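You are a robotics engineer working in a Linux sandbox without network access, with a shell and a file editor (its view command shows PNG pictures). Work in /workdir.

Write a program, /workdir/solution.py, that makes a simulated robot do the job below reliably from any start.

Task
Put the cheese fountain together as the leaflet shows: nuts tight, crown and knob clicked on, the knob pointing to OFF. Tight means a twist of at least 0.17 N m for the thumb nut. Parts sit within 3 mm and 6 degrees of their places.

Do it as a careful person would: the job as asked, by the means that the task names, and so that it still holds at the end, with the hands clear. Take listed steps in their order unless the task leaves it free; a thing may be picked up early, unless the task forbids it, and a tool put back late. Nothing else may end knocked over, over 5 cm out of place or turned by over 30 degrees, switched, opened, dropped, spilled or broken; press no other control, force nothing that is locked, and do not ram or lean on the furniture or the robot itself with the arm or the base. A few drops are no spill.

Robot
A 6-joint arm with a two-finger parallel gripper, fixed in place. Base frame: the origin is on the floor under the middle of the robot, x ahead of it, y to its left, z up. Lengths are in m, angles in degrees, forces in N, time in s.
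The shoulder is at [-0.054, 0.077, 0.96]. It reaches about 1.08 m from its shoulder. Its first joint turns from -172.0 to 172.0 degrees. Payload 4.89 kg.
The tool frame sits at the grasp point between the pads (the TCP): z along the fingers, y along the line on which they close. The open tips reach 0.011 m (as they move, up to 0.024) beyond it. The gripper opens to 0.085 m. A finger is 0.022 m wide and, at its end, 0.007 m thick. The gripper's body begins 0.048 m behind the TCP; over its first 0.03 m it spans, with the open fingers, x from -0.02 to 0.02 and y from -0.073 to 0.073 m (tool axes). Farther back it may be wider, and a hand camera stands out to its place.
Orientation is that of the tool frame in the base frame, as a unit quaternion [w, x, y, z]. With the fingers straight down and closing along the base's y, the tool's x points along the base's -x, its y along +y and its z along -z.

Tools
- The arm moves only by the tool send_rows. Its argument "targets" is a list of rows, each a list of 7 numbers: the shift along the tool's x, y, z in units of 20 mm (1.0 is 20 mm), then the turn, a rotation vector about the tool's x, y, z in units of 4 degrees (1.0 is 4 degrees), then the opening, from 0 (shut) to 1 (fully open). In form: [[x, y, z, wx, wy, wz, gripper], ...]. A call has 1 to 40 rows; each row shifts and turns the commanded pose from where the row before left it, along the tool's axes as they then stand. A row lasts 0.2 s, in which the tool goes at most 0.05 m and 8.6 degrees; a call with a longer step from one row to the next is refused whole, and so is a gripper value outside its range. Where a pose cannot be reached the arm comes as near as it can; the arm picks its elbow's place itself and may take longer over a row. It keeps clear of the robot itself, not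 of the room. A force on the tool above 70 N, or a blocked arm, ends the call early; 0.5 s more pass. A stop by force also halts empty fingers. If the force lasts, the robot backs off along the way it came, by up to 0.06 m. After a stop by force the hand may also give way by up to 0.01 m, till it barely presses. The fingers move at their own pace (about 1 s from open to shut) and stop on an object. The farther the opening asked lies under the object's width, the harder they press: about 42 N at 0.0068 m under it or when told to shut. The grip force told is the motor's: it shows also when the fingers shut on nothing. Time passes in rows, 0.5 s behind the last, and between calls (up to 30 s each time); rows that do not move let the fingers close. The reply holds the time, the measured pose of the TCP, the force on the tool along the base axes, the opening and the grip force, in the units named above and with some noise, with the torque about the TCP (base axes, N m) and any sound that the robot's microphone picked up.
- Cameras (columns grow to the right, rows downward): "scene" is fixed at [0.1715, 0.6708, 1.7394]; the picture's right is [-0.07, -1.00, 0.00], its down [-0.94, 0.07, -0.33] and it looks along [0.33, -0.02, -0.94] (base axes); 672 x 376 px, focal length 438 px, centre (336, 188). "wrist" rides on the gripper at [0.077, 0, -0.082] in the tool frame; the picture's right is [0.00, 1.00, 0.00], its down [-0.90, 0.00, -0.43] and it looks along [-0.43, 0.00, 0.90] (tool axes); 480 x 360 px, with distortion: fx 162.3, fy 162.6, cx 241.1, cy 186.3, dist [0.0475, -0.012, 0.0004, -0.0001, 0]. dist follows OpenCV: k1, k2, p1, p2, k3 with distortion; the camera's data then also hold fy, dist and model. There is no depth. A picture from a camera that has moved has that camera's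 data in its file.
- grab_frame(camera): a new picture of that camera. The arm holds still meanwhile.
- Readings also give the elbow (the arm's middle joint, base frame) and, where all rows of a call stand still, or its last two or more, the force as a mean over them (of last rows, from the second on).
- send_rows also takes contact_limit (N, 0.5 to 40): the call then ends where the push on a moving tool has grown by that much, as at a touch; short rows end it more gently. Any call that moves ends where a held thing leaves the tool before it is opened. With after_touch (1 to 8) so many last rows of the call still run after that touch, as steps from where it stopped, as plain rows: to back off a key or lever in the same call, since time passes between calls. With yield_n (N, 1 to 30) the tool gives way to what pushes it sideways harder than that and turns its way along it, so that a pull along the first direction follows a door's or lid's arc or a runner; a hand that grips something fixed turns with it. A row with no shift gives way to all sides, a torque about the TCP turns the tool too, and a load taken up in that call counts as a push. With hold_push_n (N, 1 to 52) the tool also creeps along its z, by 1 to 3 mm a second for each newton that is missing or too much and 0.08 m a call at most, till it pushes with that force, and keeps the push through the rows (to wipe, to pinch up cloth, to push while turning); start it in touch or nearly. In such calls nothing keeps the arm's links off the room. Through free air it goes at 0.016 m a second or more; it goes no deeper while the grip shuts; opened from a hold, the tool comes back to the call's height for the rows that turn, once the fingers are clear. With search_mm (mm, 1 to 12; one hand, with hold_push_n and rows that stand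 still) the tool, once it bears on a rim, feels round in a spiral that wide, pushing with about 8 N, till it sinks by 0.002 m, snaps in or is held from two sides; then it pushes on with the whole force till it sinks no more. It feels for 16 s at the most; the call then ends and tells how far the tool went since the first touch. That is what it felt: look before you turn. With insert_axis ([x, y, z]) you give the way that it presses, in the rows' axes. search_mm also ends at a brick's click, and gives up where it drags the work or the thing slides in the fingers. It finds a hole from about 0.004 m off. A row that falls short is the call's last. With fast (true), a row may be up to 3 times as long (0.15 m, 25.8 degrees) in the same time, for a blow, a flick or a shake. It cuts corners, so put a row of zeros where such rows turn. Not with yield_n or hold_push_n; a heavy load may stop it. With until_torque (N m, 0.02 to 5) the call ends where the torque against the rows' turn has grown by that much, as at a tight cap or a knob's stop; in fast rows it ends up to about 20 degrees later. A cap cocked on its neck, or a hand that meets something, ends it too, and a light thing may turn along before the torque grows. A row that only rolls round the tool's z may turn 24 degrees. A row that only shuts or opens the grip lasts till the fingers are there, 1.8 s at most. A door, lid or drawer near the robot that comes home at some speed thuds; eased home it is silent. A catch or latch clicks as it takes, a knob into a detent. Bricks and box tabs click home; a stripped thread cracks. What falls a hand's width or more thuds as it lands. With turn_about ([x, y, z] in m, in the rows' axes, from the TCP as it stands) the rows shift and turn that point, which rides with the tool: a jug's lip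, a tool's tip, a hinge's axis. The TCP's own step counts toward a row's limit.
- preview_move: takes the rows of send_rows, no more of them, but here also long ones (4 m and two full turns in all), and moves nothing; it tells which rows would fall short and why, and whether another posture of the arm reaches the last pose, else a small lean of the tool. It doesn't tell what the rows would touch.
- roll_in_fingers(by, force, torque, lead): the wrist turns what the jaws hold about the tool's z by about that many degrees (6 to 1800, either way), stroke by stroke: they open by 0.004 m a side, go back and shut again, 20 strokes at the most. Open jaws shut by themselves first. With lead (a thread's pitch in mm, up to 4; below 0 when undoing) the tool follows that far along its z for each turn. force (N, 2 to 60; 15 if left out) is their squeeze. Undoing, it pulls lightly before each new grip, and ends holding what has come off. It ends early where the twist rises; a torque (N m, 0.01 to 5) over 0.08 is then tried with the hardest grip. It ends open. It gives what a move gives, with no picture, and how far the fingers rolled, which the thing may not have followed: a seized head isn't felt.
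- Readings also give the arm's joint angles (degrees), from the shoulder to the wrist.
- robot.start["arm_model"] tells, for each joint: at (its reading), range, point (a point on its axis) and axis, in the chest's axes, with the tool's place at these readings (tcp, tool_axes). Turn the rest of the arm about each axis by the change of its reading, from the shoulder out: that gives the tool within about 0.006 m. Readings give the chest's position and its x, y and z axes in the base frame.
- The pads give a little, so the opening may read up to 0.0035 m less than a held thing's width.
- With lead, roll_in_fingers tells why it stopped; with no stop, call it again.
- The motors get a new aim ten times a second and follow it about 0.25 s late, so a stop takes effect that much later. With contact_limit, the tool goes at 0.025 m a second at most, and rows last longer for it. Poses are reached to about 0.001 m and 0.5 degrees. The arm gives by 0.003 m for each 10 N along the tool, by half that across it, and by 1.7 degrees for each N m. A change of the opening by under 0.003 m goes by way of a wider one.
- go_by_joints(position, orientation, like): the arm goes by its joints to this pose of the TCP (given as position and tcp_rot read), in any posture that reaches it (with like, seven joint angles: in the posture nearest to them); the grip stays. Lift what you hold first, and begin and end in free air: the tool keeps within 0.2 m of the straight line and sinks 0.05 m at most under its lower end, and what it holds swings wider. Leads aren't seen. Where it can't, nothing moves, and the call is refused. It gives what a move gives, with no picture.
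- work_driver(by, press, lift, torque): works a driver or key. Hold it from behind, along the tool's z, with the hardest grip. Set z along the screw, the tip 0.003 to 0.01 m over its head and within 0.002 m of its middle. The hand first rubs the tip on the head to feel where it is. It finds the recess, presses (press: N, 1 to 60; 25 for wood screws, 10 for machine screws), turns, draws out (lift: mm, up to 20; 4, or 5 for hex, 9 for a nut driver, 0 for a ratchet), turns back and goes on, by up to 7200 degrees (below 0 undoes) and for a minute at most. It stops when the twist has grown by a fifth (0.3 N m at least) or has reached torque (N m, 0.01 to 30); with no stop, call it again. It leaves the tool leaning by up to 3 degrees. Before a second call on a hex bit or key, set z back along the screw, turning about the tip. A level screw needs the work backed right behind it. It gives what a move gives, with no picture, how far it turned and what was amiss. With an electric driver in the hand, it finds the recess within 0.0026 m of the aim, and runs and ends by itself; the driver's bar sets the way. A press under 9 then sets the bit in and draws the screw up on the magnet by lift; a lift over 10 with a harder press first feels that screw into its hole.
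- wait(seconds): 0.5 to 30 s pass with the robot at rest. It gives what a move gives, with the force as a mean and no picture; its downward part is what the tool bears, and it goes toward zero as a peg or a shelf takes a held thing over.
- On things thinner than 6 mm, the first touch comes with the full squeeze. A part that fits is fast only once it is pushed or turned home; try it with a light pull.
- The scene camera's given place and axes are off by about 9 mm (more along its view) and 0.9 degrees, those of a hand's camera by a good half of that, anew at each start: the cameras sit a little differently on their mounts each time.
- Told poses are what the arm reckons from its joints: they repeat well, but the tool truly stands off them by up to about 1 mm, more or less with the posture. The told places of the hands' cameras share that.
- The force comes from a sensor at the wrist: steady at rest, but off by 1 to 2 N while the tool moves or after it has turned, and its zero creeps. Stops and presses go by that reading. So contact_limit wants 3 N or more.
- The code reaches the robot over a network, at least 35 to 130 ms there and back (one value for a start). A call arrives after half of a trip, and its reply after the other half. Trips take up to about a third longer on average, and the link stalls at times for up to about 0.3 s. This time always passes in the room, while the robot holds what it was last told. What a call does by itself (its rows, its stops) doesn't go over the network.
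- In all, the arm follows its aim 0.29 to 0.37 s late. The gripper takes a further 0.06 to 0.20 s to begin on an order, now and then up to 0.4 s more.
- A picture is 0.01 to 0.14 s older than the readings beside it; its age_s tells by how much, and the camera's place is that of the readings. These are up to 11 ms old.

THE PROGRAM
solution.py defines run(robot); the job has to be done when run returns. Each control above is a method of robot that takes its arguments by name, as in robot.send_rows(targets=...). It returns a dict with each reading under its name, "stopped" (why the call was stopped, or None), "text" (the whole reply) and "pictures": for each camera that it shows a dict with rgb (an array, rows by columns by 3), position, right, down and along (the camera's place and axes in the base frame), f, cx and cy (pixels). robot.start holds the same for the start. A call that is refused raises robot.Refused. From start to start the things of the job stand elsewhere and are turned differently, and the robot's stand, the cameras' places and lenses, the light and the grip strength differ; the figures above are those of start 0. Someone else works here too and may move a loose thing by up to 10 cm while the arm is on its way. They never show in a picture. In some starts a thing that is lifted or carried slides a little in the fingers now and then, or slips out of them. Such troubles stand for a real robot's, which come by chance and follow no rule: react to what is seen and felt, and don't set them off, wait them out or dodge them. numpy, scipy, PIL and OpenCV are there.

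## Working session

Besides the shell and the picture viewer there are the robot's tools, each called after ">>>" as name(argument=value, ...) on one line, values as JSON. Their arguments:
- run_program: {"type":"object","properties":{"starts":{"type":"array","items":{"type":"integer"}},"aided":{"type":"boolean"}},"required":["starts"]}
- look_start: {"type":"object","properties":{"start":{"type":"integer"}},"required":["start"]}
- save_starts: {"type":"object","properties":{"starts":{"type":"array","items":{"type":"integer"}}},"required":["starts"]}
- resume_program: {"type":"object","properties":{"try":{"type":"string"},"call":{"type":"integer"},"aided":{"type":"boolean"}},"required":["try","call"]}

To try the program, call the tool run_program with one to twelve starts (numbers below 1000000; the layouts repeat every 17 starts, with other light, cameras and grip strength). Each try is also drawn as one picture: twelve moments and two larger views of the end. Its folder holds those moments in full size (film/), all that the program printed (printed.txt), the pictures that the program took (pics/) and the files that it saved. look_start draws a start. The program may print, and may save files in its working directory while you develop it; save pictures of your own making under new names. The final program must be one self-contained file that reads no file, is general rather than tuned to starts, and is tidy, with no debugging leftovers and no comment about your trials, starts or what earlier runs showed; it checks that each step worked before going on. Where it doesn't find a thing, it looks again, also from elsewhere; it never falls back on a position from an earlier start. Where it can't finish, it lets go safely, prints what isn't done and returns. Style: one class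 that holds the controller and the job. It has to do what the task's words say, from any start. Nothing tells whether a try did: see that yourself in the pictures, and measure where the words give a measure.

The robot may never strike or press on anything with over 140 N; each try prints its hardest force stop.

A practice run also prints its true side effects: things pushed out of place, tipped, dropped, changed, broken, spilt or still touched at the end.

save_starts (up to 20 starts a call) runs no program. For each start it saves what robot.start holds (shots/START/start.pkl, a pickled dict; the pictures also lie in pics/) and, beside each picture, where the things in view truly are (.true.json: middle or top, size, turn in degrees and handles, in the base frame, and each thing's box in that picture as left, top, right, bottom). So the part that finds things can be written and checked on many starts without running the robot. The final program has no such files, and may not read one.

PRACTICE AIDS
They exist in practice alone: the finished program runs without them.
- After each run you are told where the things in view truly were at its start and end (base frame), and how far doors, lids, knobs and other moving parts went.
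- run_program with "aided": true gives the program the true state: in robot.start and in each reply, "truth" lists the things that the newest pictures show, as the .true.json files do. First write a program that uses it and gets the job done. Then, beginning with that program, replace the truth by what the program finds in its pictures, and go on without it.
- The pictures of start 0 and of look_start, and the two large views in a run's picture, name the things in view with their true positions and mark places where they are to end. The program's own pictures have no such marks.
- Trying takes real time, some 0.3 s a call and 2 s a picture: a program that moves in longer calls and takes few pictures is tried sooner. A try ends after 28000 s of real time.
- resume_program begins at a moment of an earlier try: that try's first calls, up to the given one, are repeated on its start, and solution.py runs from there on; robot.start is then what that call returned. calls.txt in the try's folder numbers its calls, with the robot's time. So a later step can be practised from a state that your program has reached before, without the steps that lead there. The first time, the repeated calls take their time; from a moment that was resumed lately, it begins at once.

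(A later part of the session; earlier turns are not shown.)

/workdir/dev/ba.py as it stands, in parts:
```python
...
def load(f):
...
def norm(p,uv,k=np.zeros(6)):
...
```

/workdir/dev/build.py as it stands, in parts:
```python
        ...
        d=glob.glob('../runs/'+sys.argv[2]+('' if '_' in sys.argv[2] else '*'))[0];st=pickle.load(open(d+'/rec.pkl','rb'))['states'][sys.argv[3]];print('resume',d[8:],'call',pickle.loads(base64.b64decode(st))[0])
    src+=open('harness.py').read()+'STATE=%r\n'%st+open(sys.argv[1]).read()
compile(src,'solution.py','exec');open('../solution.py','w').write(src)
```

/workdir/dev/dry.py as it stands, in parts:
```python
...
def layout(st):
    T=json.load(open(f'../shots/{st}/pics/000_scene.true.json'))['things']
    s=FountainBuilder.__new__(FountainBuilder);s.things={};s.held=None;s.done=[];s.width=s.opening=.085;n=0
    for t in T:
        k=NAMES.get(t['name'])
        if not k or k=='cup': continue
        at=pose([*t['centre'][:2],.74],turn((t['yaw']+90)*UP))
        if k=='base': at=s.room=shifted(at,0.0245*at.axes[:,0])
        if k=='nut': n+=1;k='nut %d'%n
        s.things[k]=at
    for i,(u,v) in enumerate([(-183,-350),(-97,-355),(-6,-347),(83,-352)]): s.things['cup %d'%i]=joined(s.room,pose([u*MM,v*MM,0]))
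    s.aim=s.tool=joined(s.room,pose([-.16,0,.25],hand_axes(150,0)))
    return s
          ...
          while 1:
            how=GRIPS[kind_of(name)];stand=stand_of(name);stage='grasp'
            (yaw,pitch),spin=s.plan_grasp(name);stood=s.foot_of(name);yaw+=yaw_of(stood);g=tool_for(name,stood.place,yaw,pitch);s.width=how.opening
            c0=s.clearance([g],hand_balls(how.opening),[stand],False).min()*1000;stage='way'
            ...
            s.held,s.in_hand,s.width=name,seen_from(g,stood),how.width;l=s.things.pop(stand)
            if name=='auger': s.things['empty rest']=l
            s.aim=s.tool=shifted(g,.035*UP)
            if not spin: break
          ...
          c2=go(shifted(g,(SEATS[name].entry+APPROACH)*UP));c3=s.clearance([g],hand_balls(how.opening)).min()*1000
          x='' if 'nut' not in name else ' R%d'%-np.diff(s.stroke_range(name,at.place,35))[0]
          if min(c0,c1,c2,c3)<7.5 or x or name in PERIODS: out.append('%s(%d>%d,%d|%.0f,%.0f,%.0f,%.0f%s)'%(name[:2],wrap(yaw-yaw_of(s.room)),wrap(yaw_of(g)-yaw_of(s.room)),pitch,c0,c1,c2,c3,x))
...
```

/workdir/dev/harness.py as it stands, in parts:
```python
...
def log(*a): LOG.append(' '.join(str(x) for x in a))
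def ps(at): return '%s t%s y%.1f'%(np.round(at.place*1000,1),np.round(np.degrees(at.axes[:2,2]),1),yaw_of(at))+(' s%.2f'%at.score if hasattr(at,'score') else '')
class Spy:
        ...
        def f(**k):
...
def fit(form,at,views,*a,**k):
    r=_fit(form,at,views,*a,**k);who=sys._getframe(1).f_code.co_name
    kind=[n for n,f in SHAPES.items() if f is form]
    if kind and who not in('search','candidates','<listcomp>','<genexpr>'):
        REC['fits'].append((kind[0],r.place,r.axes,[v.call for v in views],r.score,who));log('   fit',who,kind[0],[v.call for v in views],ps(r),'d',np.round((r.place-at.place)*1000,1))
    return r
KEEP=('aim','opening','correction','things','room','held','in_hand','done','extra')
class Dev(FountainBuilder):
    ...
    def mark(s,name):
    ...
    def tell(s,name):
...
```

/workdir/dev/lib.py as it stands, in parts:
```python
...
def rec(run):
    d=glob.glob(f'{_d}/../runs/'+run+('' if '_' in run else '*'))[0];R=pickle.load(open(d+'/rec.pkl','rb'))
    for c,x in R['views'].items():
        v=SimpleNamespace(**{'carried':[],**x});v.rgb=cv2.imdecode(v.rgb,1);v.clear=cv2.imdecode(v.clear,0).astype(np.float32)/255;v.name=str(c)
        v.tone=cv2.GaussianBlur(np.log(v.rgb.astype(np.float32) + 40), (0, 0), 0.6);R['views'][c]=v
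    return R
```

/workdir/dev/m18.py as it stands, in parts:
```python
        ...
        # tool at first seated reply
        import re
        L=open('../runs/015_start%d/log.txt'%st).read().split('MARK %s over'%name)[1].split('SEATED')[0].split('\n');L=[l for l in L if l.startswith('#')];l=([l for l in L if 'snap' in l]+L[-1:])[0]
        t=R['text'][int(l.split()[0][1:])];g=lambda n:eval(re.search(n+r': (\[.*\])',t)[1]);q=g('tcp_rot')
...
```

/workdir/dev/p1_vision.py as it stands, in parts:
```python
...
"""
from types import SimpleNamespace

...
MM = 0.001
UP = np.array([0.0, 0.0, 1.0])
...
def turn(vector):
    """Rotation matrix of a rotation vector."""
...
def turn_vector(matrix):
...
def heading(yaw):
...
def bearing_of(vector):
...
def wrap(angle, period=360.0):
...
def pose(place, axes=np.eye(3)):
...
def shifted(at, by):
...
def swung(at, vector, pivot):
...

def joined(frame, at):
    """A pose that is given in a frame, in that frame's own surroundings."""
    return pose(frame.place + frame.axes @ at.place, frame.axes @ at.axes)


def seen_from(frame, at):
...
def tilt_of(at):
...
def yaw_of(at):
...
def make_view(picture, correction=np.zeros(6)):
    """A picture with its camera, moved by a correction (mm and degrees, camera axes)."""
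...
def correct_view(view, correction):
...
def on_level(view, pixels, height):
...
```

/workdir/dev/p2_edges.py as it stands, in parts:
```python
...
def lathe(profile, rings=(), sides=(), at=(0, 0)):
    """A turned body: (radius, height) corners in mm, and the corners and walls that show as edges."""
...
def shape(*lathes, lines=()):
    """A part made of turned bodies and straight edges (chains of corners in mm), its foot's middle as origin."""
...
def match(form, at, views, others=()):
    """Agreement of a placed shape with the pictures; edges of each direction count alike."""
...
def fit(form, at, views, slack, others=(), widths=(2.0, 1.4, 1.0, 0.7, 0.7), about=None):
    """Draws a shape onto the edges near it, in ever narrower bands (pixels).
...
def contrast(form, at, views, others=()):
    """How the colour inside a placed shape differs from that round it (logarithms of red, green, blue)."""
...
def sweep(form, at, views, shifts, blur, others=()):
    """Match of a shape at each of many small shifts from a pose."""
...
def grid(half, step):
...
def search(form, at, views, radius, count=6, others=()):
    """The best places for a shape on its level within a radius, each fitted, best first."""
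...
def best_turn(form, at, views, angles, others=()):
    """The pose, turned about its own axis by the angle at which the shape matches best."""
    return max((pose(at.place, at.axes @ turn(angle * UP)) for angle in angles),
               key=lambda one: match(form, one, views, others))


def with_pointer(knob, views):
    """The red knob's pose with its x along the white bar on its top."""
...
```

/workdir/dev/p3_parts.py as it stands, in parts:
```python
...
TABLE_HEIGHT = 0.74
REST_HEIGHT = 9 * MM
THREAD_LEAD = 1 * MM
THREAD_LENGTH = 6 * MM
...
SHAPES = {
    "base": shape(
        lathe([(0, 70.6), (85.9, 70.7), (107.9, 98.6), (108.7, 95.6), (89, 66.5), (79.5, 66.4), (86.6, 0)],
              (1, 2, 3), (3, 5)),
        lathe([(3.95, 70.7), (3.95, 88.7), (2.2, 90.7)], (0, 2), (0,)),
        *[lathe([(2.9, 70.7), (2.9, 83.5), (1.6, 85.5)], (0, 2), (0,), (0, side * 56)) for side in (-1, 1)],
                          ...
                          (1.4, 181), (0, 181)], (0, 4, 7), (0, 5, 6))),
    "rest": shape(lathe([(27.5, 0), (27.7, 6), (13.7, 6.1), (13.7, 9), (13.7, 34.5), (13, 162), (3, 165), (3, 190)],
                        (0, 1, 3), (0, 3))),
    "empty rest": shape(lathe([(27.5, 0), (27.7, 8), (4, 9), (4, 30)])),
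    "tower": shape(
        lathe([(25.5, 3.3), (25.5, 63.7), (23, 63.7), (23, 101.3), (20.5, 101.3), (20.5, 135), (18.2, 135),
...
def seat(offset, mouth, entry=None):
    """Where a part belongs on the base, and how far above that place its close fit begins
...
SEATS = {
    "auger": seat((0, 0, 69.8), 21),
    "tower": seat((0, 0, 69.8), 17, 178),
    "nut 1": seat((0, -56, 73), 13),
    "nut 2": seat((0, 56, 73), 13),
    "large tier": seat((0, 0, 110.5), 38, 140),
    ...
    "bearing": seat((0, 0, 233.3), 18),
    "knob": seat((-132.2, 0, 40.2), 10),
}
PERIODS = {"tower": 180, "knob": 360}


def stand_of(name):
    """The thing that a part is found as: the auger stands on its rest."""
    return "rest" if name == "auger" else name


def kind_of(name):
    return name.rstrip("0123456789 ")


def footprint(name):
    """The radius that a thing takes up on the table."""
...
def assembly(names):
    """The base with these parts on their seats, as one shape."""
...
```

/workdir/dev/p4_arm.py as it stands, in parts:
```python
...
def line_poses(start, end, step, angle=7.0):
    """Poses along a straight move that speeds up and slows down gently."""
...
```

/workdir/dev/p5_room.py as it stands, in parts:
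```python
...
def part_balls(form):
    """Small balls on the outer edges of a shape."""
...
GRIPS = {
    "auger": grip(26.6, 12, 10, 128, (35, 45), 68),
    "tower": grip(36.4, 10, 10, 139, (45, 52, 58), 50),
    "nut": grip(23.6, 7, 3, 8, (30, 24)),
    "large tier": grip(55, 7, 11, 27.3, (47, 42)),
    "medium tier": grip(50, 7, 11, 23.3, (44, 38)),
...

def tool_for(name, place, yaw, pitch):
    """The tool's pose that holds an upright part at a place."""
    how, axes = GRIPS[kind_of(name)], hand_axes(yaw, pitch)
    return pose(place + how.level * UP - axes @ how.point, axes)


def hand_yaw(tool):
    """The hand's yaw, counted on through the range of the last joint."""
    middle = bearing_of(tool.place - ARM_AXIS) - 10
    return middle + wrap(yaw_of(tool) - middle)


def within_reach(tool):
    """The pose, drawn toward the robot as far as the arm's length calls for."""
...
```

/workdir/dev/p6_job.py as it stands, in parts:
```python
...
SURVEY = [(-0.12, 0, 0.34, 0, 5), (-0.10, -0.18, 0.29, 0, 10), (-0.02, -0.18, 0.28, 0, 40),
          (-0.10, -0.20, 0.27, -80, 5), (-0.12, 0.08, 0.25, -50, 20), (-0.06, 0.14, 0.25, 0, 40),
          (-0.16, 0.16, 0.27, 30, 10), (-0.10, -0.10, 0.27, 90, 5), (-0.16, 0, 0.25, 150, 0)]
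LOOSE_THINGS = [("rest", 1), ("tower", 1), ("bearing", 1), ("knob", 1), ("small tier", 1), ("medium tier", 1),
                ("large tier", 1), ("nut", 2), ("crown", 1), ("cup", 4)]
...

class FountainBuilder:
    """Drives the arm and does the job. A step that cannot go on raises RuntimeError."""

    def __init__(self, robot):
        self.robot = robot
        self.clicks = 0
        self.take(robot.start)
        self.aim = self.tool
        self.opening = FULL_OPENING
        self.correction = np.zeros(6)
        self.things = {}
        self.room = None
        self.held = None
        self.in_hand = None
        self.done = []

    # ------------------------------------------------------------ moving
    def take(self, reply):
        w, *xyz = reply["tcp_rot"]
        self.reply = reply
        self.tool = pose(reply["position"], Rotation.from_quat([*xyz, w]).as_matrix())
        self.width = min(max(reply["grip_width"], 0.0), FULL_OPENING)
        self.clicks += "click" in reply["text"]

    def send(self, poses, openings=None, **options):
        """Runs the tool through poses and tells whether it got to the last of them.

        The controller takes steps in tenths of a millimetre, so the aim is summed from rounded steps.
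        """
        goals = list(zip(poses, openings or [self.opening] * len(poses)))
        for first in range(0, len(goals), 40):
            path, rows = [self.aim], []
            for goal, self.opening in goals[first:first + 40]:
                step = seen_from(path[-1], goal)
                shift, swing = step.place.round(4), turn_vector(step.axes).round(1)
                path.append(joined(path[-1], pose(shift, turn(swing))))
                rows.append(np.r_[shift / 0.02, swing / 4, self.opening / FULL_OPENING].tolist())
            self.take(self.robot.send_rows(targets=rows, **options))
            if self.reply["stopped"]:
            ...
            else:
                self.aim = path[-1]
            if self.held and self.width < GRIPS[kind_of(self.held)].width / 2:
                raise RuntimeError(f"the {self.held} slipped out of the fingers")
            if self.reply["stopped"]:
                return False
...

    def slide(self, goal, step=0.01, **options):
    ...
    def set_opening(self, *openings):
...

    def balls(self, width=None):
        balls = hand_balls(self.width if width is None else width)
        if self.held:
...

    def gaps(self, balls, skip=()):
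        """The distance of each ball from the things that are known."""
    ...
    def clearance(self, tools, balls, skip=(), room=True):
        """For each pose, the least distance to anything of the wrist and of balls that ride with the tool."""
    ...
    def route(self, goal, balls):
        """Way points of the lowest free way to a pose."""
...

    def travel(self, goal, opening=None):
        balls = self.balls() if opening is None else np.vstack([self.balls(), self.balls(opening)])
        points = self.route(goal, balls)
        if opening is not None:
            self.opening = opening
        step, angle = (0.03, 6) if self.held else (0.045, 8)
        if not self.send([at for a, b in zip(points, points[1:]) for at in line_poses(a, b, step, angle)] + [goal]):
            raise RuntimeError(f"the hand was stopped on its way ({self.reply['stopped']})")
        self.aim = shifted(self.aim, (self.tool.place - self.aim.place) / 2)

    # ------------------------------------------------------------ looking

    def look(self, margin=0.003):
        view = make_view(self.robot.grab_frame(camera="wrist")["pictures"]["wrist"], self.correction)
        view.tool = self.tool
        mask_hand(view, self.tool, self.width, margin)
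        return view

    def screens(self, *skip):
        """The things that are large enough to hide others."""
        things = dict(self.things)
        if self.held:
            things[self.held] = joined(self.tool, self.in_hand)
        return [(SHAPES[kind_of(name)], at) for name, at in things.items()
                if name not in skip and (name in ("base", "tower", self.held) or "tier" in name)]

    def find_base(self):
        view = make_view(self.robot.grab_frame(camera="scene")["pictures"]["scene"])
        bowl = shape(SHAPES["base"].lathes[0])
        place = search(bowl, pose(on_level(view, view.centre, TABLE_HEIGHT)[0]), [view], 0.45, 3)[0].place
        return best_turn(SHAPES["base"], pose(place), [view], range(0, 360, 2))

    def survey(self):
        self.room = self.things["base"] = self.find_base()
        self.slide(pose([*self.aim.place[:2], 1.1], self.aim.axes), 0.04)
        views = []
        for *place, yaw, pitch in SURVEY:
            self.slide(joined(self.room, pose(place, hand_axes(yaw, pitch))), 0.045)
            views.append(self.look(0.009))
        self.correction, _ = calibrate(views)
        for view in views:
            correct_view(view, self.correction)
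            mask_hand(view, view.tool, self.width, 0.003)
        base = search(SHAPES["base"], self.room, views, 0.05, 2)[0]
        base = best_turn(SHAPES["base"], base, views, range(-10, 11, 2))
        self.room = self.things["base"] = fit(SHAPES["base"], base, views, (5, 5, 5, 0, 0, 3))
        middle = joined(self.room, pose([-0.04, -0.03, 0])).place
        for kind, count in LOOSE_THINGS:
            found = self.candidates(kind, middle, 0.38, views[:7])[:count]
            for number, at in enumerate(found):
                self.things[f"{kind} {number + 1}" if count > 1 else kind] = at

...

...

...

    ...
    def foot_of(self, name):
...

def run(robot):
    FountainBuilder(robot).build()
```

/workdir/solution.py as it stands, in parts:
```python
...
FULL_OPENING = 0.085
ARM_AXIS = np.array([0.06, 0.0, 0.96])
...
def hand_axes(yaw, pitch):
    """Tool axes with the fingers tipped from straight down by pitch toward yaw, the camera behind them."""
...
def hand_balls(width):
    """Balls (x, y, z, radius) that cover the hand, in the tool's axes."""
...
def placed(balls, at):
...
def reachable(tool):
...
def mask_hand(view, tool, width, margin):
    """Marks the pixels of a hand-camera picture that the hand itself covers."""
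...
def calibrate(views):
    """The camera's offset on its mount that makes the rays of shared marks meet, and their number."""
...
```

```bash
cd /workdir/dev && python3 - <<'E'
s=open('p3_parts.py').read()
a=s.index('    "rest": shape(');b=s.index('    "tower": shape(')
s=s[:a]+'''    "auger on its rest": shape(lathe([(27.5, -9), (27.7, -3), (13.7, -2.9), (13.7, 0), (13.7, 25.5), (13, 153),
                                      (3, 156), (3, 181)], (0, 1, 3), (0, 3))),
    "rest": shape(lathe([(27.5, 0), (27.7, 8), (4, 9), (4, 30)])),
'''+s[b:]
a=s.index("def stand_of");b=s.index("def kind_of")
s=s[:a]+s[b:]
s=s.replace('PERIODS = {"tower": 180, "knob": 360}\n','PERIODS = {"tower": 180, "knob": 360}\nSNAP_FITS = ("crown", "knob")\nRED_PARTS = ("bearing", "knob")\n')
s=s.replace('seat((-132.2, 0, 40.2), 10)','seat((-133.1, 0, 40.2), 10)')
open('p3_parts.py','w').write(s)

s=open('p6_job.py').read()
a=s.index("    # ------------------------------------------------------------ looking")
s=s[:a]+'''    # ------------------------------------------------------------ looking

    def look(self, margin=0.003):
        view = make_view(self.robot.grab_frame(camera="wrist")["pictures"]["wrist"], self.correction)
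        view.tool = self.tool
        mask_hand(view, self.tool, self.width, margin)
        if self.held:
            view.carried = [(SHAPES[kind_of(self.held)], self.part())]
        return view

    def screens(self, *skip):
        """The things that are large enough to hide others."""
        return [(SHAPES[kind_of(name)], at) for name, at in self.things.items()
                if name not in skip and (name in ("base", "tower") or "tier" in name)]

    def find_base(self):
        view = make_view(self.robot.grab_frame(camera="scene")["pictures"]["scene"])
        bowl = shape(SHAPES["base"].lathes[0])
        place = search(bowl, pose(on_level(view, view.centre, TABLE_HEIGHT)[0]), [view], 0.45, 3)[0].place
        return best_turn(SHAPES["base"], pose(place), [view], range(0, 360, 2))

    def lookouts(self):
        return [joined(self.room, pose(place, hand_axes(yaw, pitch))) for *place, yaw, pitch in SURVEY]

    def survey(self):
        """Calibrates the hand camera and finds the base and all that stands round it."""
        self.room = self.find_base()
        self.slide(pose([*self.aim.place[:2], 1.1], self.aim.axes), 0.04)
        views = []
        for at in self.lookouts():
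            self.slide(at, 0.045)
            views.append(self.look(0.009))
        self.correction, _ = calibrate(views)
        for view in views:
            correct_view(view, self.correction)
            mask_hand(view, view.tool, self.width, 0.003)
        base = search(SHAPES["base"], self.room, views, 0.05, 2)[0]
        base = best_turn(SHAPES["base"], base, views, range(-10, 11, 2))
        self.room = self.things["base"] = fit(SHAPES["base"], base, views, (5, 5, 5, 0, 0, 3))
        self.find_things(views[:7])

    def look_round(self):
        """Finds the fountain and all loose things anew."""
        views = []
        for at in self.lookouts()[:7]:
            self.travel(at, FULL_OPENING)
            views.append(self.look())
        self.see_fountain(views, 0.12)
        self.find_things(views)

    def find_things(self, views):
        """Keeps the loose things that are still in their places and searches for the others."""
        loose = [name for name in LOOSE_THINGS if name not in self.done]
        for name in loose:
            if name in self.things and not self.confirm(name, views):
                del self.things[name]
        middle = joined(self.room, pose([-0.04, -0.03, 0])).place
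        for kind in dict.fromkeys(kind_of(name) for name in loose if name not in self.things):
            names = [name for name in loose if kind_of(name) == kind and name not in self.things]
            for name, at in zip(names, self.candidates(kind, middle, 0.38, views)):
                self.things[name] = at
                if name == "auger":
                    self.things["rest"] = shifted(at, -REST_HEIGHT * UP)

    def candidates(self, kind, middle, radius, views):
        """Where things of a kind may stand, apart from those known, best first."""
        form, screens, found = SHAPES["auger on its rest" if kind == "auger" else kind], self.screens(), []
        start = pose(middle + REST_HEIGHT * UP * (kind == "auger"))
        for at in search(shape(form.lathes[0]), start, views, radius, 12, screens[:1]):
            if kind == "tower":
                at = best_turn(form, at, views, range(0, 180, 3), screens)
            found.append(fit(form, at, views, (3, 3, 0, 0, 0, 3 * (kind == "tower")), screens))
        taken = [(at.place, footprint(name)) for name, at in self.things.items() if at.place[2] < middle[2] + 0.02]
        result = []
        for at in sorted(found, key=lambda one: -one.score):
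            free = all(np.linalg.norm((at.place - place)[:2]) > size + footprint(kind) - 0.005 for place, size in taken)
            if free and self.looks_right(kind, at, views):
                result.append(with_pointer(at, views) if kind == "knob" else at)
                taken.append((at.place, footprint(kind)))
        return result

    def looks_right(self, kind, at, views):
        red, green, _ = contrast(shape(SHAPES[kind].lathes[0]), at, views)
        return at.score > LEAST_SCORE.get(kind, 0.36) and (kind == "cup" or (red - green > 0.25) == (kind in RED_PARTS))

    def confirm(self, name, views):
        """Measures a loose thing anew and tells whether it is still there."""
        at, form = self.things[name], SHAPES[kind_of(name)]
        if name == "auger" and np.linalg.norm(at.place - self.things["rest"].place) < 2 * REST_HEIGHT:
            form = SHAPES["auger on its rest"]
        at = fit(form, at, views, (3, 3, 0.3, 0, 0, 3 * (name == "tower")), self.screens(name))
        if at.score > 0.27:
            self.things[name] = with_pointer(at, views) if name == "knob" else at
        return at.score > 0.27

    def see_held(self, view):
        """Measures how the part sits in the fingers, and whether it has slid in them."""
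        form, first, spin = SHAPES[kind_of(self.held)], self.part(), float(self.held == "tower")
        pads = joined(self.tool, pose(GRIPS[kind_of(self.held)].point)).place + 0.008 * UP
        about = pose(pads, turn(yaw_of(self.tool) * UP))
        steady = fit(form, first, [view], (0.5, 0.3, 0.5, 0.3, 1.5, spin), about=about)
        shifts, guesses = grid(0.012, 0.0015)[:, [0, 2, 1]] @ about.axes.T, []
        for angle in range(-16, 17, 4):
            at = swung(first, angle * about.axes[:, 1], pads)
            scores = sweep(form, at, [view], shifts, 1.0)
            guesses.append((scores.max(), shifted(at, shifts[scores.argmax()])))
        guesses.sort(key=lambda guess: -guess[0])
        slid = best_of(fit(form, at, [view], (2, 0.3, 2, 0.3, 3, spin), about=about) for _, at in guesses[:3])
        self.in_hand = seen_from(self.tool, slid if slid.score > steady.score + 0.08 else steady)

    def see_fountain(self, views, radius=0.02):
        """Measures the base anew, with all that is on it; tells whether it was seen clearly."""
        form, old, slack = assembly(self.done), self.things["base"], (1.5, 1.5, 0.1, 0, 0, 0.5)
        at = fit(form, old, views, slack)
        if at.score < 0.4:
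            guess = best_turn(form, search(form, old, views, radius, 2)[0], views, range(-10, 11, 2))
            moved = fit(form, guess, views, slack)
            at = moved if moved.score > max(at.score + 0.05, 0.3) else at
        if at.score > 0.25:
            self.set_base(at)
        return at.score > 0.25

    def set_base(self, at):
        self.things["base"] = at
        self.things.update({name: self.seat_of(name) for name in self.done})

    def seat_of(self, name):
        return joined(self.things["base"], pose(SEATS[name].offset))

    def see_seat(self, name, views):
        """Measures the fountain for a part, going by the tower for those that sit round it."""
        seen = self.see_fountain(views)
        if seen and "tier" in name:
            old = self.things["tower"]
            new = fit(SHAPES["tower"], old, views, (0.5, 0.5, 0, 0, 0, 0), self.screens("tower"))
            self.set_base(shifted(self.things["base"], new.place - old.place))
        return seen

    # ------------------------------------------------------------ picking up

    def part(self):
        return joined(self.tool, self.in_hand)

    def tool_at(self, at):
        """The tool's pose that puts the held part at a pose."""
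        return joined(at, seen_from(self.in_hand, pose(np.zeros(3))))

    def merits(self, name, tools, rise):
        """The merit of each of the tool's poses that has room for holding a part, there and higher up."""
        how, merits = GRIPS[kind_of(name)], {}
        balls = np.vstack([hand_balls(how.opening), hand_balls(how.width)])
        for key, tool in tools.items():
            path = [shifted(tool, up * UP) for up in np.linspace(0, rise, 4)]
            if reachable(path[0]) and reachable(path[-1]):
                room = self.clearance(path, balls, [name], room=False).min() / MM
                aside = abs(wrap(yaw_of(tool) - bearing_of(tool.place - ARM_AXIS)))
                if room > 2:
                    merits[key] = min(room - 8, 0) + min(room - 20, 0) / 6 - aside / 60
        return merits

    def holds(self, name, at, rise):
        """The merit of each hold (yaw against the part, pitch) on an upright part."""
        pitches = GRIPS[kind_of(name)].pitches
        tools = {(yaw, pitch): joined(at, hold(name, yaw, pitch)) for yaw in range(0, 360, 6) for pitch in pitches}
        return {key: merit - pitches.index(key[1]) for key, merit in self.merits(name, tools, rise).items()}

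    def plan_grasp(self, name):
        """The best hold, and by how much the part has to be turned on the table before it can go to its seat."""
        at = self.things[name]
        here = self.holds(name, at, GRIPS[kind_of(name)].rise)
        plans = [(merit, key, 0) for key, merit in here.items()]
        if name in PERIODS:
            there, period = self.holds(name, self.seat_of(name), SEATS[name].entry + APPROACH), PERIODS[name]

            def onward(spin):
                return [(merit + there[turned, pitch], (yaw, pitch), 0) for (yaw, pitch), merit in here.items()
                        for turned in range((yaw - spin) % period, 360, period) if (turned, pitch) in there]

            plans, balls = onward(0), part_balls(SHAPES[name])
            for spin in range(-120, 121, 12):
                after = onward(spin)
                if after and self.gaps(placed(balls, spun(at, spin)), [name]).min() > 0.006:
                    plans += [(merit + here[(yaw + spin) % 360, pitch] + max(after)[0] - 1, (yaw, pitch), spin)
                              for (yaw, pitch), merit in here.items() if ((yaw + spin) % 360, pitch) in here]
        if not plans:
            raise RuntimeError(f"the hand has no room at the {name}")
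        _, key, spin = max(plans)
        return hold(name, *key), spin

    def fetch(self, name):
        """Picks a part up in a hold that also suits its seat."""
        if name not in self.things:
            raise RuntimeError(f"the {name} is nowhere to be seen")
        for _ in range(3):
            grasp, spin = self.plan_grasp(name)
            stood = self.pick(name, grasp)
            if not spin:
                return
            self.put_down(spun(stood, spin))
        raise RuntimeError(f"no hold on the {name} suits its seat")

    def pick(self, name, grasp):
        """Grips and lifts a part; returns where it stood."""
        how, views = GRIPS[kind_of(name)], []
        grasp = joined(pose(np.zeros(3), self.things[name].axes), grasp)

        def goal():
            return shifted(grasp, self.things[name].place)

        def check():
            views.append(self.look())
            if not (self.confirm(name, views[-1:]) and self.confirm(name, views)):
                raise RuntimeError(f"the {name} is not where it was")

        self.travel(shifted(goal(), how.rise * UP), how.opening)
        check()
        if not self.slide(goal(), contact_limit=4):
            short = self.tool.place[2] - goal().place[2]
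            if short > 0.003:
                raise RuntimeError(f"the hand met something near the {name}")
            grasp = shifted(grasp, (short + MM) * UP)
        check()
        if np.linalg.norm(goal().place - self.tool.place) > MM:
            self.slide(shifted(self.aim, goal().place - self.tool.place))
        self.set_opening(how.width + 0.004, 0)
        if abs(self.width - how.width) > 0.004:
            self.set_opening(how.opening)
            raise RuntimeError(f"the fingers missed the {name}")
        self.stood = self.things.pop(name)
        self.held, self.in_hand = name, seen_from(self.tool, self.stood)
        self.in_hand.place[1] = 0
        self.slide(shifted(self.aim, LIFT * UP))
        self.see_held(self.look())
        return self.stood

    def put_down(self, at):
        self.travel(self.tool_at(shifted(at, LIFT * UP)))
        self.see_held(self.look())
        self.slide(self.tool_at(shifted(at, 0.006 * UP)), contact_limit=5)
        self.sink(0.012)
        self.let_go()

    def let_go(self):
        """Opens the fingers and lifts the hand off the part."""
        name, how, width = self.held, GRIPS[kind_of(self.held)], self.width
        self.held, self.things[name] = None, self.part()
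        self.set_opening(width + how.opening - how.width)
        if self.width < width + 0.004:
            raise RuntimeError(f"the fingers do not come off the {name}")
        self.slide(shifted(self.aim, how.rise * UP))

    # ------------------------------------------------------------ fitting

    def plan_mounting(self, name):
        """The held part's yaw against its seat."""
        tools = {spin: self.tool_at(spun(self.seat_of(name), spin)) for spin in range(0, 360, PERIODS.get(name, 6))}
        merits = self.merits(name, tools, SEATS[name].entry + APPROACH / 2)
        if not merits:
            raise RuntimeError(f"the hand has no room at the seat of the {name}")
        return max(merits, key=merits.get)

    def bring(self, name):
        """Carries the held part to just over the mouth of its seat."""
        where, spin, views = SEATS[name], self.plan_mounting(name), []

        def over(height):
            return self.tool_at(spun(shifted(self.seat_of(name), height * UP), spin))

        def check():
            views.append(self.look())
            self.see_held(views[-1])
            return self.see_seat(name, views)

        self.travel(over(where.entry + APPROACH))
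        if not check() and name != "tower":  # the tower's plate hides the bowl from up there
            raise RuntimeError("the fountain is not where it was")
        self.slide(over(where.entry + 0.005), contact_limit=5)
        if where.entry > where.mouth:
            self.slide(over(where.mouth + 0.005), contact_limit=5)
        if not check():
            raise RuntimeError("the fountain is not where it was")
        self.slide(over(where.mouth + 0.003), contact_limit=5)

    def centre_on(self, place):
        for _ in range(2):
            miss = (place - self.part().place) * [1, 1, 0]
            if np.abs(miss).max() < 0.6 * MM:
                break
            self.send([shifted(self.aim, 0.8 * miss * (np.abs(miss) > 0.6 * MM))])

    def sink(self, depth, limit=4):
        count = int(np.ceil(depth / 0.002))
        return self.send([shifted(self.aim, -depth * (k + 1) / count * UP) for k in range(count)], contact_limit=limit)

    def insert(self, name):
        """Lowers the held part onto its seat, feeling round for the way in where it catches."""
        goal = self.seat_of(name).place + THREAD_LENGTH * UP * (kind_of(name) == "nut")
        offsets = [radius * MM * heading(yaw + yaw_of(self.tool))
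                   for radius, step in ((0, 360), (1.1, 90), (2.2, 45)) for yaw in range(0, 360, step)]
        self.snapped = False
        for offset in offsets:
            self.centre_on(goal + offset)
            for push in (6, 8, 11, 14):
                before = self.part().place[2] - goal[2]
                inside = before < SEATS[name].mouth / 2
                self.sink(max(before, 0) + 0.006, push if inside else 6)
                height = self.part().place[2] - goal[2]
                if self.snapped if name in SNAP_FITS else height < 0.0025:
                    return
                if height < -0.003:
                    raise RuntimeError(f"the {name} went past its seat")
                if before - height < 0.5 * MM and not inside:
                    break
                self.send([self.tool])
            self.send([shifted(self.tool, 0.002 * UP)])
        raise RuntimeError(f"the {name} does not go onto its seat")

    def see_seated(self, name):
        """Measures a part that has just been let go on its seat."""
        views = [self.look()]
        at = fit(SHAPES[kind_of(name)], self.things[name], views, (1, 1, 1, 1, 1, name == "tower"), self.screens(name))
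        if at.score < (0.1 if name == "auger" else 0.27):
            raise RuntimeError(f"the {name} is not seen on its seat")
        self.things[name] = with_pointer(at, views) if name == "knob" else at

    def is_seated(self, name):
        if name not in self.things:
            return False
        at = seen_from(self.seat_of(name), self.things[name])
        return (np.linalg.norm(at.place[:2]) < 0.003 and tilt_of(at) < 4
                and -0.004 < at.place[2] < 0.003 + THREAD_LENGTH * (kind_of(name) == "nut")
                and abs(wrap(yaw_of(at), PERIODS.get(name, 1))) < 4.5 and (self.snapped or name not in SNAP_FITS))

    # ------------------------------------------------------------ the nuts

    def round_nut(self, name, yaw):
        return shifted(hold(name, yaw, GRIPS["nut"].pitches[0]), self.things[name].place)

    def stroke_range(self, name):
        """The highest and the lowest yaw between which the hand can turn round a nut on its stud."""
        balls, free = hand_balls(GRIPS["nut"].opening), []
        down = self.seat_of(name).place - self.things[name].place
        for yaw in bearing_of(self.things["base"].place - self.things[name].place) + np.arange(-90, 91, 3):
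            tool = shifted(self.round_nut(name, yaw), down)
            if reachable(shifted(tool, 0.01 * UP)) and self.clearance([tool], balls[balls[:, 2] < 0.005], [name]) > 0.004:
                free.append(yaw)
        longest = max(np.split(free, np.flatnonzero(np.diff(free) > 4) + 1), key=len)
        if len(longest) < 10:
            raise RuntimeError(f"the hand has no room to turn {name}")
        return longest[-1], longest[0]

    def arc(self, name, last):
        """Poses of the hand on its way round a nut to a yaw."""
        change = wrap(last - yaw_of(self.aim))
        count = max(1, int(np.ceil(abs(change) / 8)))
        pace = np.r_[0.5, np.ones(count - 1), 0.5]
        return [self.round_nut(name, last - (1 - share) * change) for share in np.cumsum(pace) / count]

    def regrip(self, name, yaw, opening):
        path = [self.aim, *self.arc(name, yaw)]
        if not self.send(path + path[-1:] * 2, [NUT_FREE] * (len(path) + 1) + [opening]):
            raise RuntimeError(f"the hand was stopped at {name}")
        if abs(self.width - GRIPS["nut"].width) > 0.0022:
            raise RuntimeError(f"the fingers missed {name}")

    def twist(self, name):
        """The mean torque reading about a nut's axis."""
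        readings = []
        for _ in range(10):
            self.send([self.aim])
            lever = self.tool.place - self.things[name].place
            readings.append(self.reply["wrist_torque"][2] + np.cross(lever, self.reply["force"])[2])
        return np.mean(readings)

    def see_nut(self, name):
        self.set_opening(GRIPS["nut"].opening)
        at = fit(SHAPES["nut"], pose(self.things[name].place), [self.look()], (1.5, 1.5, 0.7, 0, 0, 0))
        if at.score < 0.2:
            raise RuntimeError(f"{name} is not seen on its stud")
        self.things[name] = at

    def run_down(self, name, high, low):
        """Turns a nut lightly, stroke by stroke, until it meets the tower's plate."""
        strokes = max(2, round(300 / (high - low)))
        for _ in range(12):
            for _ in range(strokes):
                self.regrip(name, high, NUT_LIGHT)
                if not self.send(self.arc(name, low), until_torque=0.12):
                    return
                self.things[name] = shifted(self.things[name], (low - high) / 360 * THREAD_LEAD * UP)
            self.see_nut(name)
        raise RuntimeError(f"{name} does not run down its stud")

    def draw_tight(self, name, high):
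        """Turns a nut on in short, firm strokes while its twist grows; tells whether it came tight."""
        angle = 24
        for _ in range(5):
            self.regrip(name, high, 0)
            self.send(self.arc(name, high - angle))
            gripped = self.twist(name)
            self.set_opening(NUT_FREE)
            twist = gripped - self.twist(name)
            if not 0.06 < twist < TIGHT_TWIST:
                return twist >= TIGHT_TWIST
            angle = min(24, 7 + 140 * (TIGHT_TWIST - twist))
        return twist > 0.2

    def screw_down(self, name):
        high, low = self.stroke_range(name)
        tools = {yaw: self.round_nut(name, yaw) for yaw in np.arange(low, high, 6)}
        merits = self.merits(name, tools, 0.025)
        if not merits:
            raise RuntimeError(f"the hand has no room at {name}")
        entry = max(merits, key=merits.get)
        self.travel(shifted(tools[entry], 0.025 * UP), GRIPS["nut"].opening)
        self.see_nut(name)
        if not self.slide(self.round_nut(name, entry), contact_limit=4):
            raise RuntimeError(f"the hand met something near {name}")
        for _ in range(6):
            self.run_down(name, high, low)
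            tight = self.draw_tight(name, high)
            self.send(self.arc(name, entry))
            self.see_nut(name)
            if tight:
                break
        self.slide(shifted(self.aim, 0.025 * UP))
        self.see_fountain([self.look()])
        if not tight or self.things[name].place[2] > self.seat_of(name).place[2] + 0.003:
            raise RuntimeError(f"{name} does not draw tight on the plate")

    # ------------------------------------------------------------ the whole

    def stand_back(self):
        """Puts a held part back where it stood, and takes the hand up off the work."""
        if self.held:
            self.see_held(self.look())
            self.put_down(self.stood)
        else:
            self.set_opening(min(FULL_OPENING, max(self.opening, self.width + 0.008)))
            self.slide(within_reach(shifted(self.aim, 0.05 * UP)), contact_limit=15)

    def mount(self, name):
        """Does one step of the leaflet, looking round and starting afresh after any trouble."""
        for attempt in range(ATTEMPTS):
            try:
                if attempt:
                    self.stand_back()
                    self.look_round()
                if not self.is_seated(name):
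                    self.fetch(name)
                    self.bring(name)
                    self.insert(name)
                    self.let_go()
                    self.see_seated(name)
                if not self.is_seated(name):
                    raise RuntimeError(f"the {name} does not sit right")
                if kind_of(name) == "nut":
                    self.screw_down(name)
                self.done.append(name)
                return True
            except (RuntimeError, self.robot.Refused) as trouble:
                self.report(name, trouble)
        return False

    def report(self, name, trouble):
        print(f"{name}: {trouble}")

    def build(self):
        self.survey()
        all(self.mount(name) for name in SEATS)
        self.stand_back()
        self.travel(self.lookouts()[0])
        missing = [name for name in SEATS if name not in self.done]
        print("Not done: " + ", ".join(missing) if missing else "The fountain is together.")


def run(robot):
    FountainBuilder(robot).build()
'''
a=s.index("LOOSE_THINGS");b=s.index("class Fountain")
s=s[:a]+'''LOOSE_THINGS = ["auger", "tower", "bearing", "knob", "small tier", "medium tier", "large tier", "nut 1", "nut 2",
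                "crown", "cup 1", "cup 2", "cup 3", "cup 4"]
LEAST_SCORE = {"tower": 0.28, "auger": 0.5}
ATTEMPTS = 3
APPROACH = 0.015
LIFT = 0.03
NUT_FREE, NUT_LIGHT = 0.033, 0.02
TIGHT_TWIST = 0.25


'''+s[b:]
s=s.replace("        self.clicks = 0\n","        self.snapped = False\n").replace("        self.in_hand = None\n","        self.in_hand = None\n        self.stood = None\n")
s=s.replace('''        self.clicks += "click" in reply["text"]
''','''        for sound in re.findall("snap|click|pop", reply.get("heard") or ""):
            self.snapped = sound != "pop"
''')
s=s.replace('''            if self.held and self.width < GRIPS[kind_of(self.held)].width / 2:
                raise RuntimeError(f"the {self.held} slipped out of the fingers")
''','''            if self.held and (self.width < 0.008 or "left the tool" in self.reply["text"]):
                self.held = None
                raise RuntimeError("it slipped out of the fingers")
''')
open('p6_job.py','w').write(s)
s=open('p1_vision.py').read()
s=s.replace("from types import","import re\nfrom types import")
s=s.replace('''def joined(''','''def spun(at, angle):
    """A pose turned about its own z."""
    return pose(at.place, at.axes @ turn(angle * UP))


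def joined(''')
open('p1_vision.py','w').write(s)
s=open('p2_edges.py').read()
s=s.replace('''    return max((pose(at.place, at.axes @ turn(angle * UP)) for angle in angles),
               key=lambda one: match(form, one, views, others))
''','''    return max((spun(at, angle) for angle in angles), key=lambda one: match(form, one, views, others))


def best_of(fits):
    return max(fits, key=lambda one: one.score)
''')
open('p2_edges.py','w').write(s)
s=open('p5_room.py').read()
a=s.index("def tool_for");b=s.index("def hand_yaw")
s=s[:a]+'''def hold(name, yaw, pitch):
    """The tool's pose that holds a part, in the part's axes."""
    how, axes = GRIPS[kind_of(name)], hand_axes(yaw, pitch)
    return pose(how.level * UP - axes @ how.point, axes)


'''+s[b:]
s=s.replace("3, 8, (30, 24))","3, 8, (35, 28))")
open('p5_room.py','w').write(s)
s=open('harness.py').read()
s=s.replace("'in_hand','done'","'in_hand','stood','snapped','done'")
s=s.replace("    kind=[n for n,f in SHAPES.items() if f is form]\n","    kind=[n for n,f in SHAPES.items() if f is form]+['base']*(who=='see_fountain')\n")
s=s.replace("def run(robot):","""    def report(s,name,e):
        log('ERROR',name,e);print(name,e)
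        if not isinstance(e,RuntimeError): log(traceback.format_exc())
        s.look();make_view(s.robot.grab_frame(camera='scene')['pictures']['scene']);s.tell(name);s.mark('error%d'%CALL[0])
    def see_held(s,v):
        a=s.in_hand;super().see_held(v);d=(s.in_hand.place-a.place)*1000;r=turn_vector(s.in_hand.axes@a.axes.T)
        if np.linalg.norm(d)>1.6 or np.linalg.norm(r)>2.5: log('SLID',s.held,v.call,np.round(d,1),np.round(r,1));s.tell(s.held)
    def twist(s,n):
        t=super().twist(n);s.extra.setdefault('tw',[]).append(t)
        if len(s.extra['tw'])%2==0: log('TWIST',n,'%.2f'%(s.extra['tw'][-2]-t))
        return t
    def let_go(s):
        log('LETGO',s.held,np.round(((s.part().place-s.seat_of(s.held).place)@turn(yaw_of(s.tool)*UP))*1000,1));super().let_go()
    def mount(s,name):
        s.mark('before '+name);r=super().mount(name);s.tell(name)
        if name in s.things: log('CHECK',name,r,'%.0fs'%s.reply['t'],ps(seen_from(s.seat_of(name),s.things[name])))
        return r
def run(robot):""")
open('harness.py','w').write(s)
s=open('dry.py').read()
s=s.replace("        s.things[k]=at\n","        s.things[k]=at\n        if k=='rest': s.things['auger']=shifted(at,REST_HEIGHT*UP)\n")
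s=s.replace("stand=stand_of(name)","stand=name").replace("(yaw,pitch),spin=s.plan_grasp(name);stood=s.foot_of(name);yaw+=yaw_of(stood);g=tool_for(name,stood.place,yaw,pitch)","h,spin=s.plan_grasp(name);stood=s.things[name];g=joined(stood,h);yaw=yaw_of(g);pitch=round(180-tilt_of(g))").replace("            if name=='auger': s.things['empty rest']=l\n","").replace(".035","LIFT")
s=s.replace("x='' if 'nut'","s.things[name]=at;x='' if 'nut'").replace("s.stroke_range(name,at.place,35)","s.stroke_range(name)")
open('dry.py','w').write(s)
E
cat > x8.py <<'E'
def experiment(s):
    s.survey()
    for n,a in s.things.items(): log(n,ps(a))
    for name in SEATS:
        if not s.mount(name) and name in ('auger','tower'): break
    s.stand_back();s.travel(s.lookouts()[0])
E
cat > m9.py <<'E'
from lib import *
for st in map(int,sys.argv[1:]):
    vs,T,c=survey(st);t0=time.time()
    s=FountainBuilder.__new__(FountainBuilder);s.things={};s.held=None;s.done=[]
    t=T['base'][0];at=pose([*t['centre'][:2],.74],turn((t['yaw']+90)*UP));at=shifted(at,0.0245*at.axes[:,0])
    s.room=s.things['base']=fit(SHAPES['base'],at,vs,(5,5,5,0,0,3));s.find_things(vs[:7]);print(st,list(s.things),time.time()-t0)
    print(s.see_fountain(vs[:7],.12));s.find_things(vs[:7]);print(len(s.things),time.time()-t0,s.is_seated('knob'))
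E
export OMP_NUM_THREADS=1; (python3 m9.py 3 & python3 dry.py 1 3 10; wait); python3 build.py x8.py; python3 -m pyflakes ../solution.py 2>&1 | head
```

```text
3 ['base', 'auger', 'rest', 'tower', 'bearing', 'knob', 'small tier', 'medium tier', 'large tier', 'nut 1', 'nut 2', 'crown', 'cup 1', 'cup 2', 'cup 3', 'cup 4'] 64.80894160270691
True
16 67.28484439849854 False
1 to(0>-66,45|105,23,16,15) nu(-1>90,35|42,26,15,7 R117) nu(11>-90,35|42,18,15,7 R84) be(-5>12,22|22,21,15,4) SPIN72(-7,12|20,22) kn(-1>18,12|22,20,12,10) 27s
3 to(-16>84,45|93,23,6,15) nu(-30>90,35|22,20,15,7 R96) nu(22>-30,35|42,18,10,5 R57) la(6>18,42|21,1,21,9) be(5>17,22|49,21,15,4) kn(53>-5,12|20,21,13,10) 26s
10 to(-16>84,45|79,22,16,15) nu(51>89,35|19,16,15,7 R93) nu(-28>-30,35|20,18,10,5 R48) la(28>18,47|30,2,34,11) be(22>17,22|52,21,15,4) kn(124>0,12|22,21,14,11) 27s
python3.13: No module named pyflakes
```

```bash
cd /workdir/dev && python3 - <<'E'
s=open('p6_job.py').read()
a=s.index("    def travel(");b=s.index("    # ------------------------------------------------------------ looking")
s=s[:a]+'''    def travel(self, goal, opening=None):
        """Takes the hand to a pose by a free way; the fingers go to the opening as it arrives."""
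        points = self.route(goal, self.balls())
        path = [at for a, b in zip(points, points[1:]) for at in line_poses(a, b, 0.045, 7.5)] + [goal]
        openings = [self.opening] * (len(path) - 2) + [opening or self.opening] * 2
        if not self.send(path, openings):
            raise RuntimeError(f"the hand was stopped on its way ({self.reply['stopped']})")

'''+s[b:]
s=s.replace('''    def balls(self, width=None):
        balls = hand_balls(self.width if width is None else width)''','''    def balls(self):
        balls = hand_balls(self.width)''')
s=s.replace("- aside / 60","- (aside / 60) ** 2")
open('p6_job.py','w').write(s)
E
grep -n "self.aim = shifted" p6_job.py; python3 - <<'E'
import pickle,base64,numpy as np,re
from scipy.spatial.transform import Rotation as Ro
for st in (1,2):
    R=pickle.load(open(f'/workdir/runs/015_start{st}/rec.pkl','rb'));o=[]
    for k,v in R['states'].items():
        n,d=pickle.loads(base64.b64decode(v));t=R['text'][max(c for c in R['text'] if c<=n)];g=lambda n:eval(re.search(n+r': (\[.*\])',t)[1]);q=g('tcp_rot')
        if 'over' in k: o.append('%s%s'%(np.round((g('position')-d['aim'].place)*1000,1),np.round(Ro.from_matrix(Ro.from_quat(q[1:]+q[:1]).as_matrix()@d['aim'].axes.T).as_rotvec(degrees=True),1)))
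    print(*o)
E
```

```text
[-0.2 -0.3 -0.4][ 0.3 -0.  -0.1] [-0.4 -0.3 -0.5][0.1 0.1 0.1] [ 0.2 -0.1 -0.3][-0.1 -0.   0.1] [-0.2 -0.1 -0. ][ 0.2  0.2 -0.2] [-0.1  0.   0.2][0.1 0.1 0.1] [ 0.1 -0.3  0. ][-0.2  0.1  0. ] [ 0.1 -0.2 -0.3][-0.  -0.  -0.1] [0.2 0.1 0.5][ 0.2 -0.3 -0.1] [ 0.   0.4 -0.2][ 0.1 -0.1  0.1] [-0.1  0.   0.2][ 0.2 -0.3 -0.2]
[-0.4 -0.4 -0.3][-0.1 -0.1  0. ] [-0.1 -0.3  0. ][ 0.1 -0.1 -0.1] [-0.   0.1 -0.1][-0.1  0.   0. ] [-0.3 -0.2 -0.7][-0.1  0.  -0.2] [-0.   0.4 -0.2][0.1 0.1 0.2] [ 0.2  0.4 -0.2][-0.2 -0.   0.2] [ 0.1 -0.5  0.4][ 0.  -0.  -0.1] [ 0.5 -0.2 -0. ][ 0.  -0.1 -0. ] [-0.2  0.6  0.3][-0.1 -0.1 -0. ] [-0.1  0.6  0.4][-0.  -0.1 -0.1]
```

```bash
cd /workdir/dev && python3 - <<'E'
s=open('harness.py').read()
s=s.replace("    def twist(s,n):","""    def look(s,*a):
        v=super().look(*a);v.drift=np.r_[(s.tool.place-s.aim.place)*1000,turn_vector(s.tool.axes@s.aim.axes.T)];return v
    def twist(s,n):""")
s=s.replace("    def twist(s,n):","    def twist(s,n):",1)
open('harness.py','w').write(s)
s=open('lib.py').read()
s=s.replace("R['views'][c]=v\n","R['views'][c]=v\n        v.carried=[(next(f for f in SHAPES.values() if f.lathes[0].profile.shape==o.lathes[0].profile.shape and np.allclose(f.lathes[0].profile,o.lathes[0].profile,atol=.002)),a) for o,a in v.carried]\n")
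open('lib.py','w').write(s)
E
python3 build.py x8.py; cat > names.py <<'E'
import ast,builtins,sys,symtable
src=open('/workdir/solution.py').read();top=symtable.symtable(src,'s','exec');G={s.get_name() for s in top.get_symbols() if s.is_assigned() or s.is_imported() or s.is_namespace()};used=set()
def walk(t):
    for s in t.get_symbols():
        if s.is_referenced() and (s.is_global() or t is top):
            used.add(s.get_name())
            if s.get_name() not in G and not hasattr(builtins,s.get_name()): print('undefined',t.get_name(),s.get_name())
    for c in t.get_children(): walk(c)
walk(top);print('unused',G-used)
T=ast.parse(src);C=[n for n in T.body if isinstance(n,ast.ClassDef)][0];M={f.name for f in C.body if isinstance(f,ast.FunctionDef)}
A=[n for n in ast.walk(C) if isinstance(n,ast.Attribute) and isinstance(n.value,ast.Name) and n.value.id=='self']
print('undefined attrs',{a.attr for a in A if isinstance(a.ctx,ast.Load)}-M-{a.attr for a in A if isinstance(a.ctx,ast.Store)},'unused methods',M-{a.attr for a in A})
E
python3 names.py
```

```text
unused {'maximum_filter', 'time', 'run'}
undefined attrs set() unused methods {'build', '__init__'}
```

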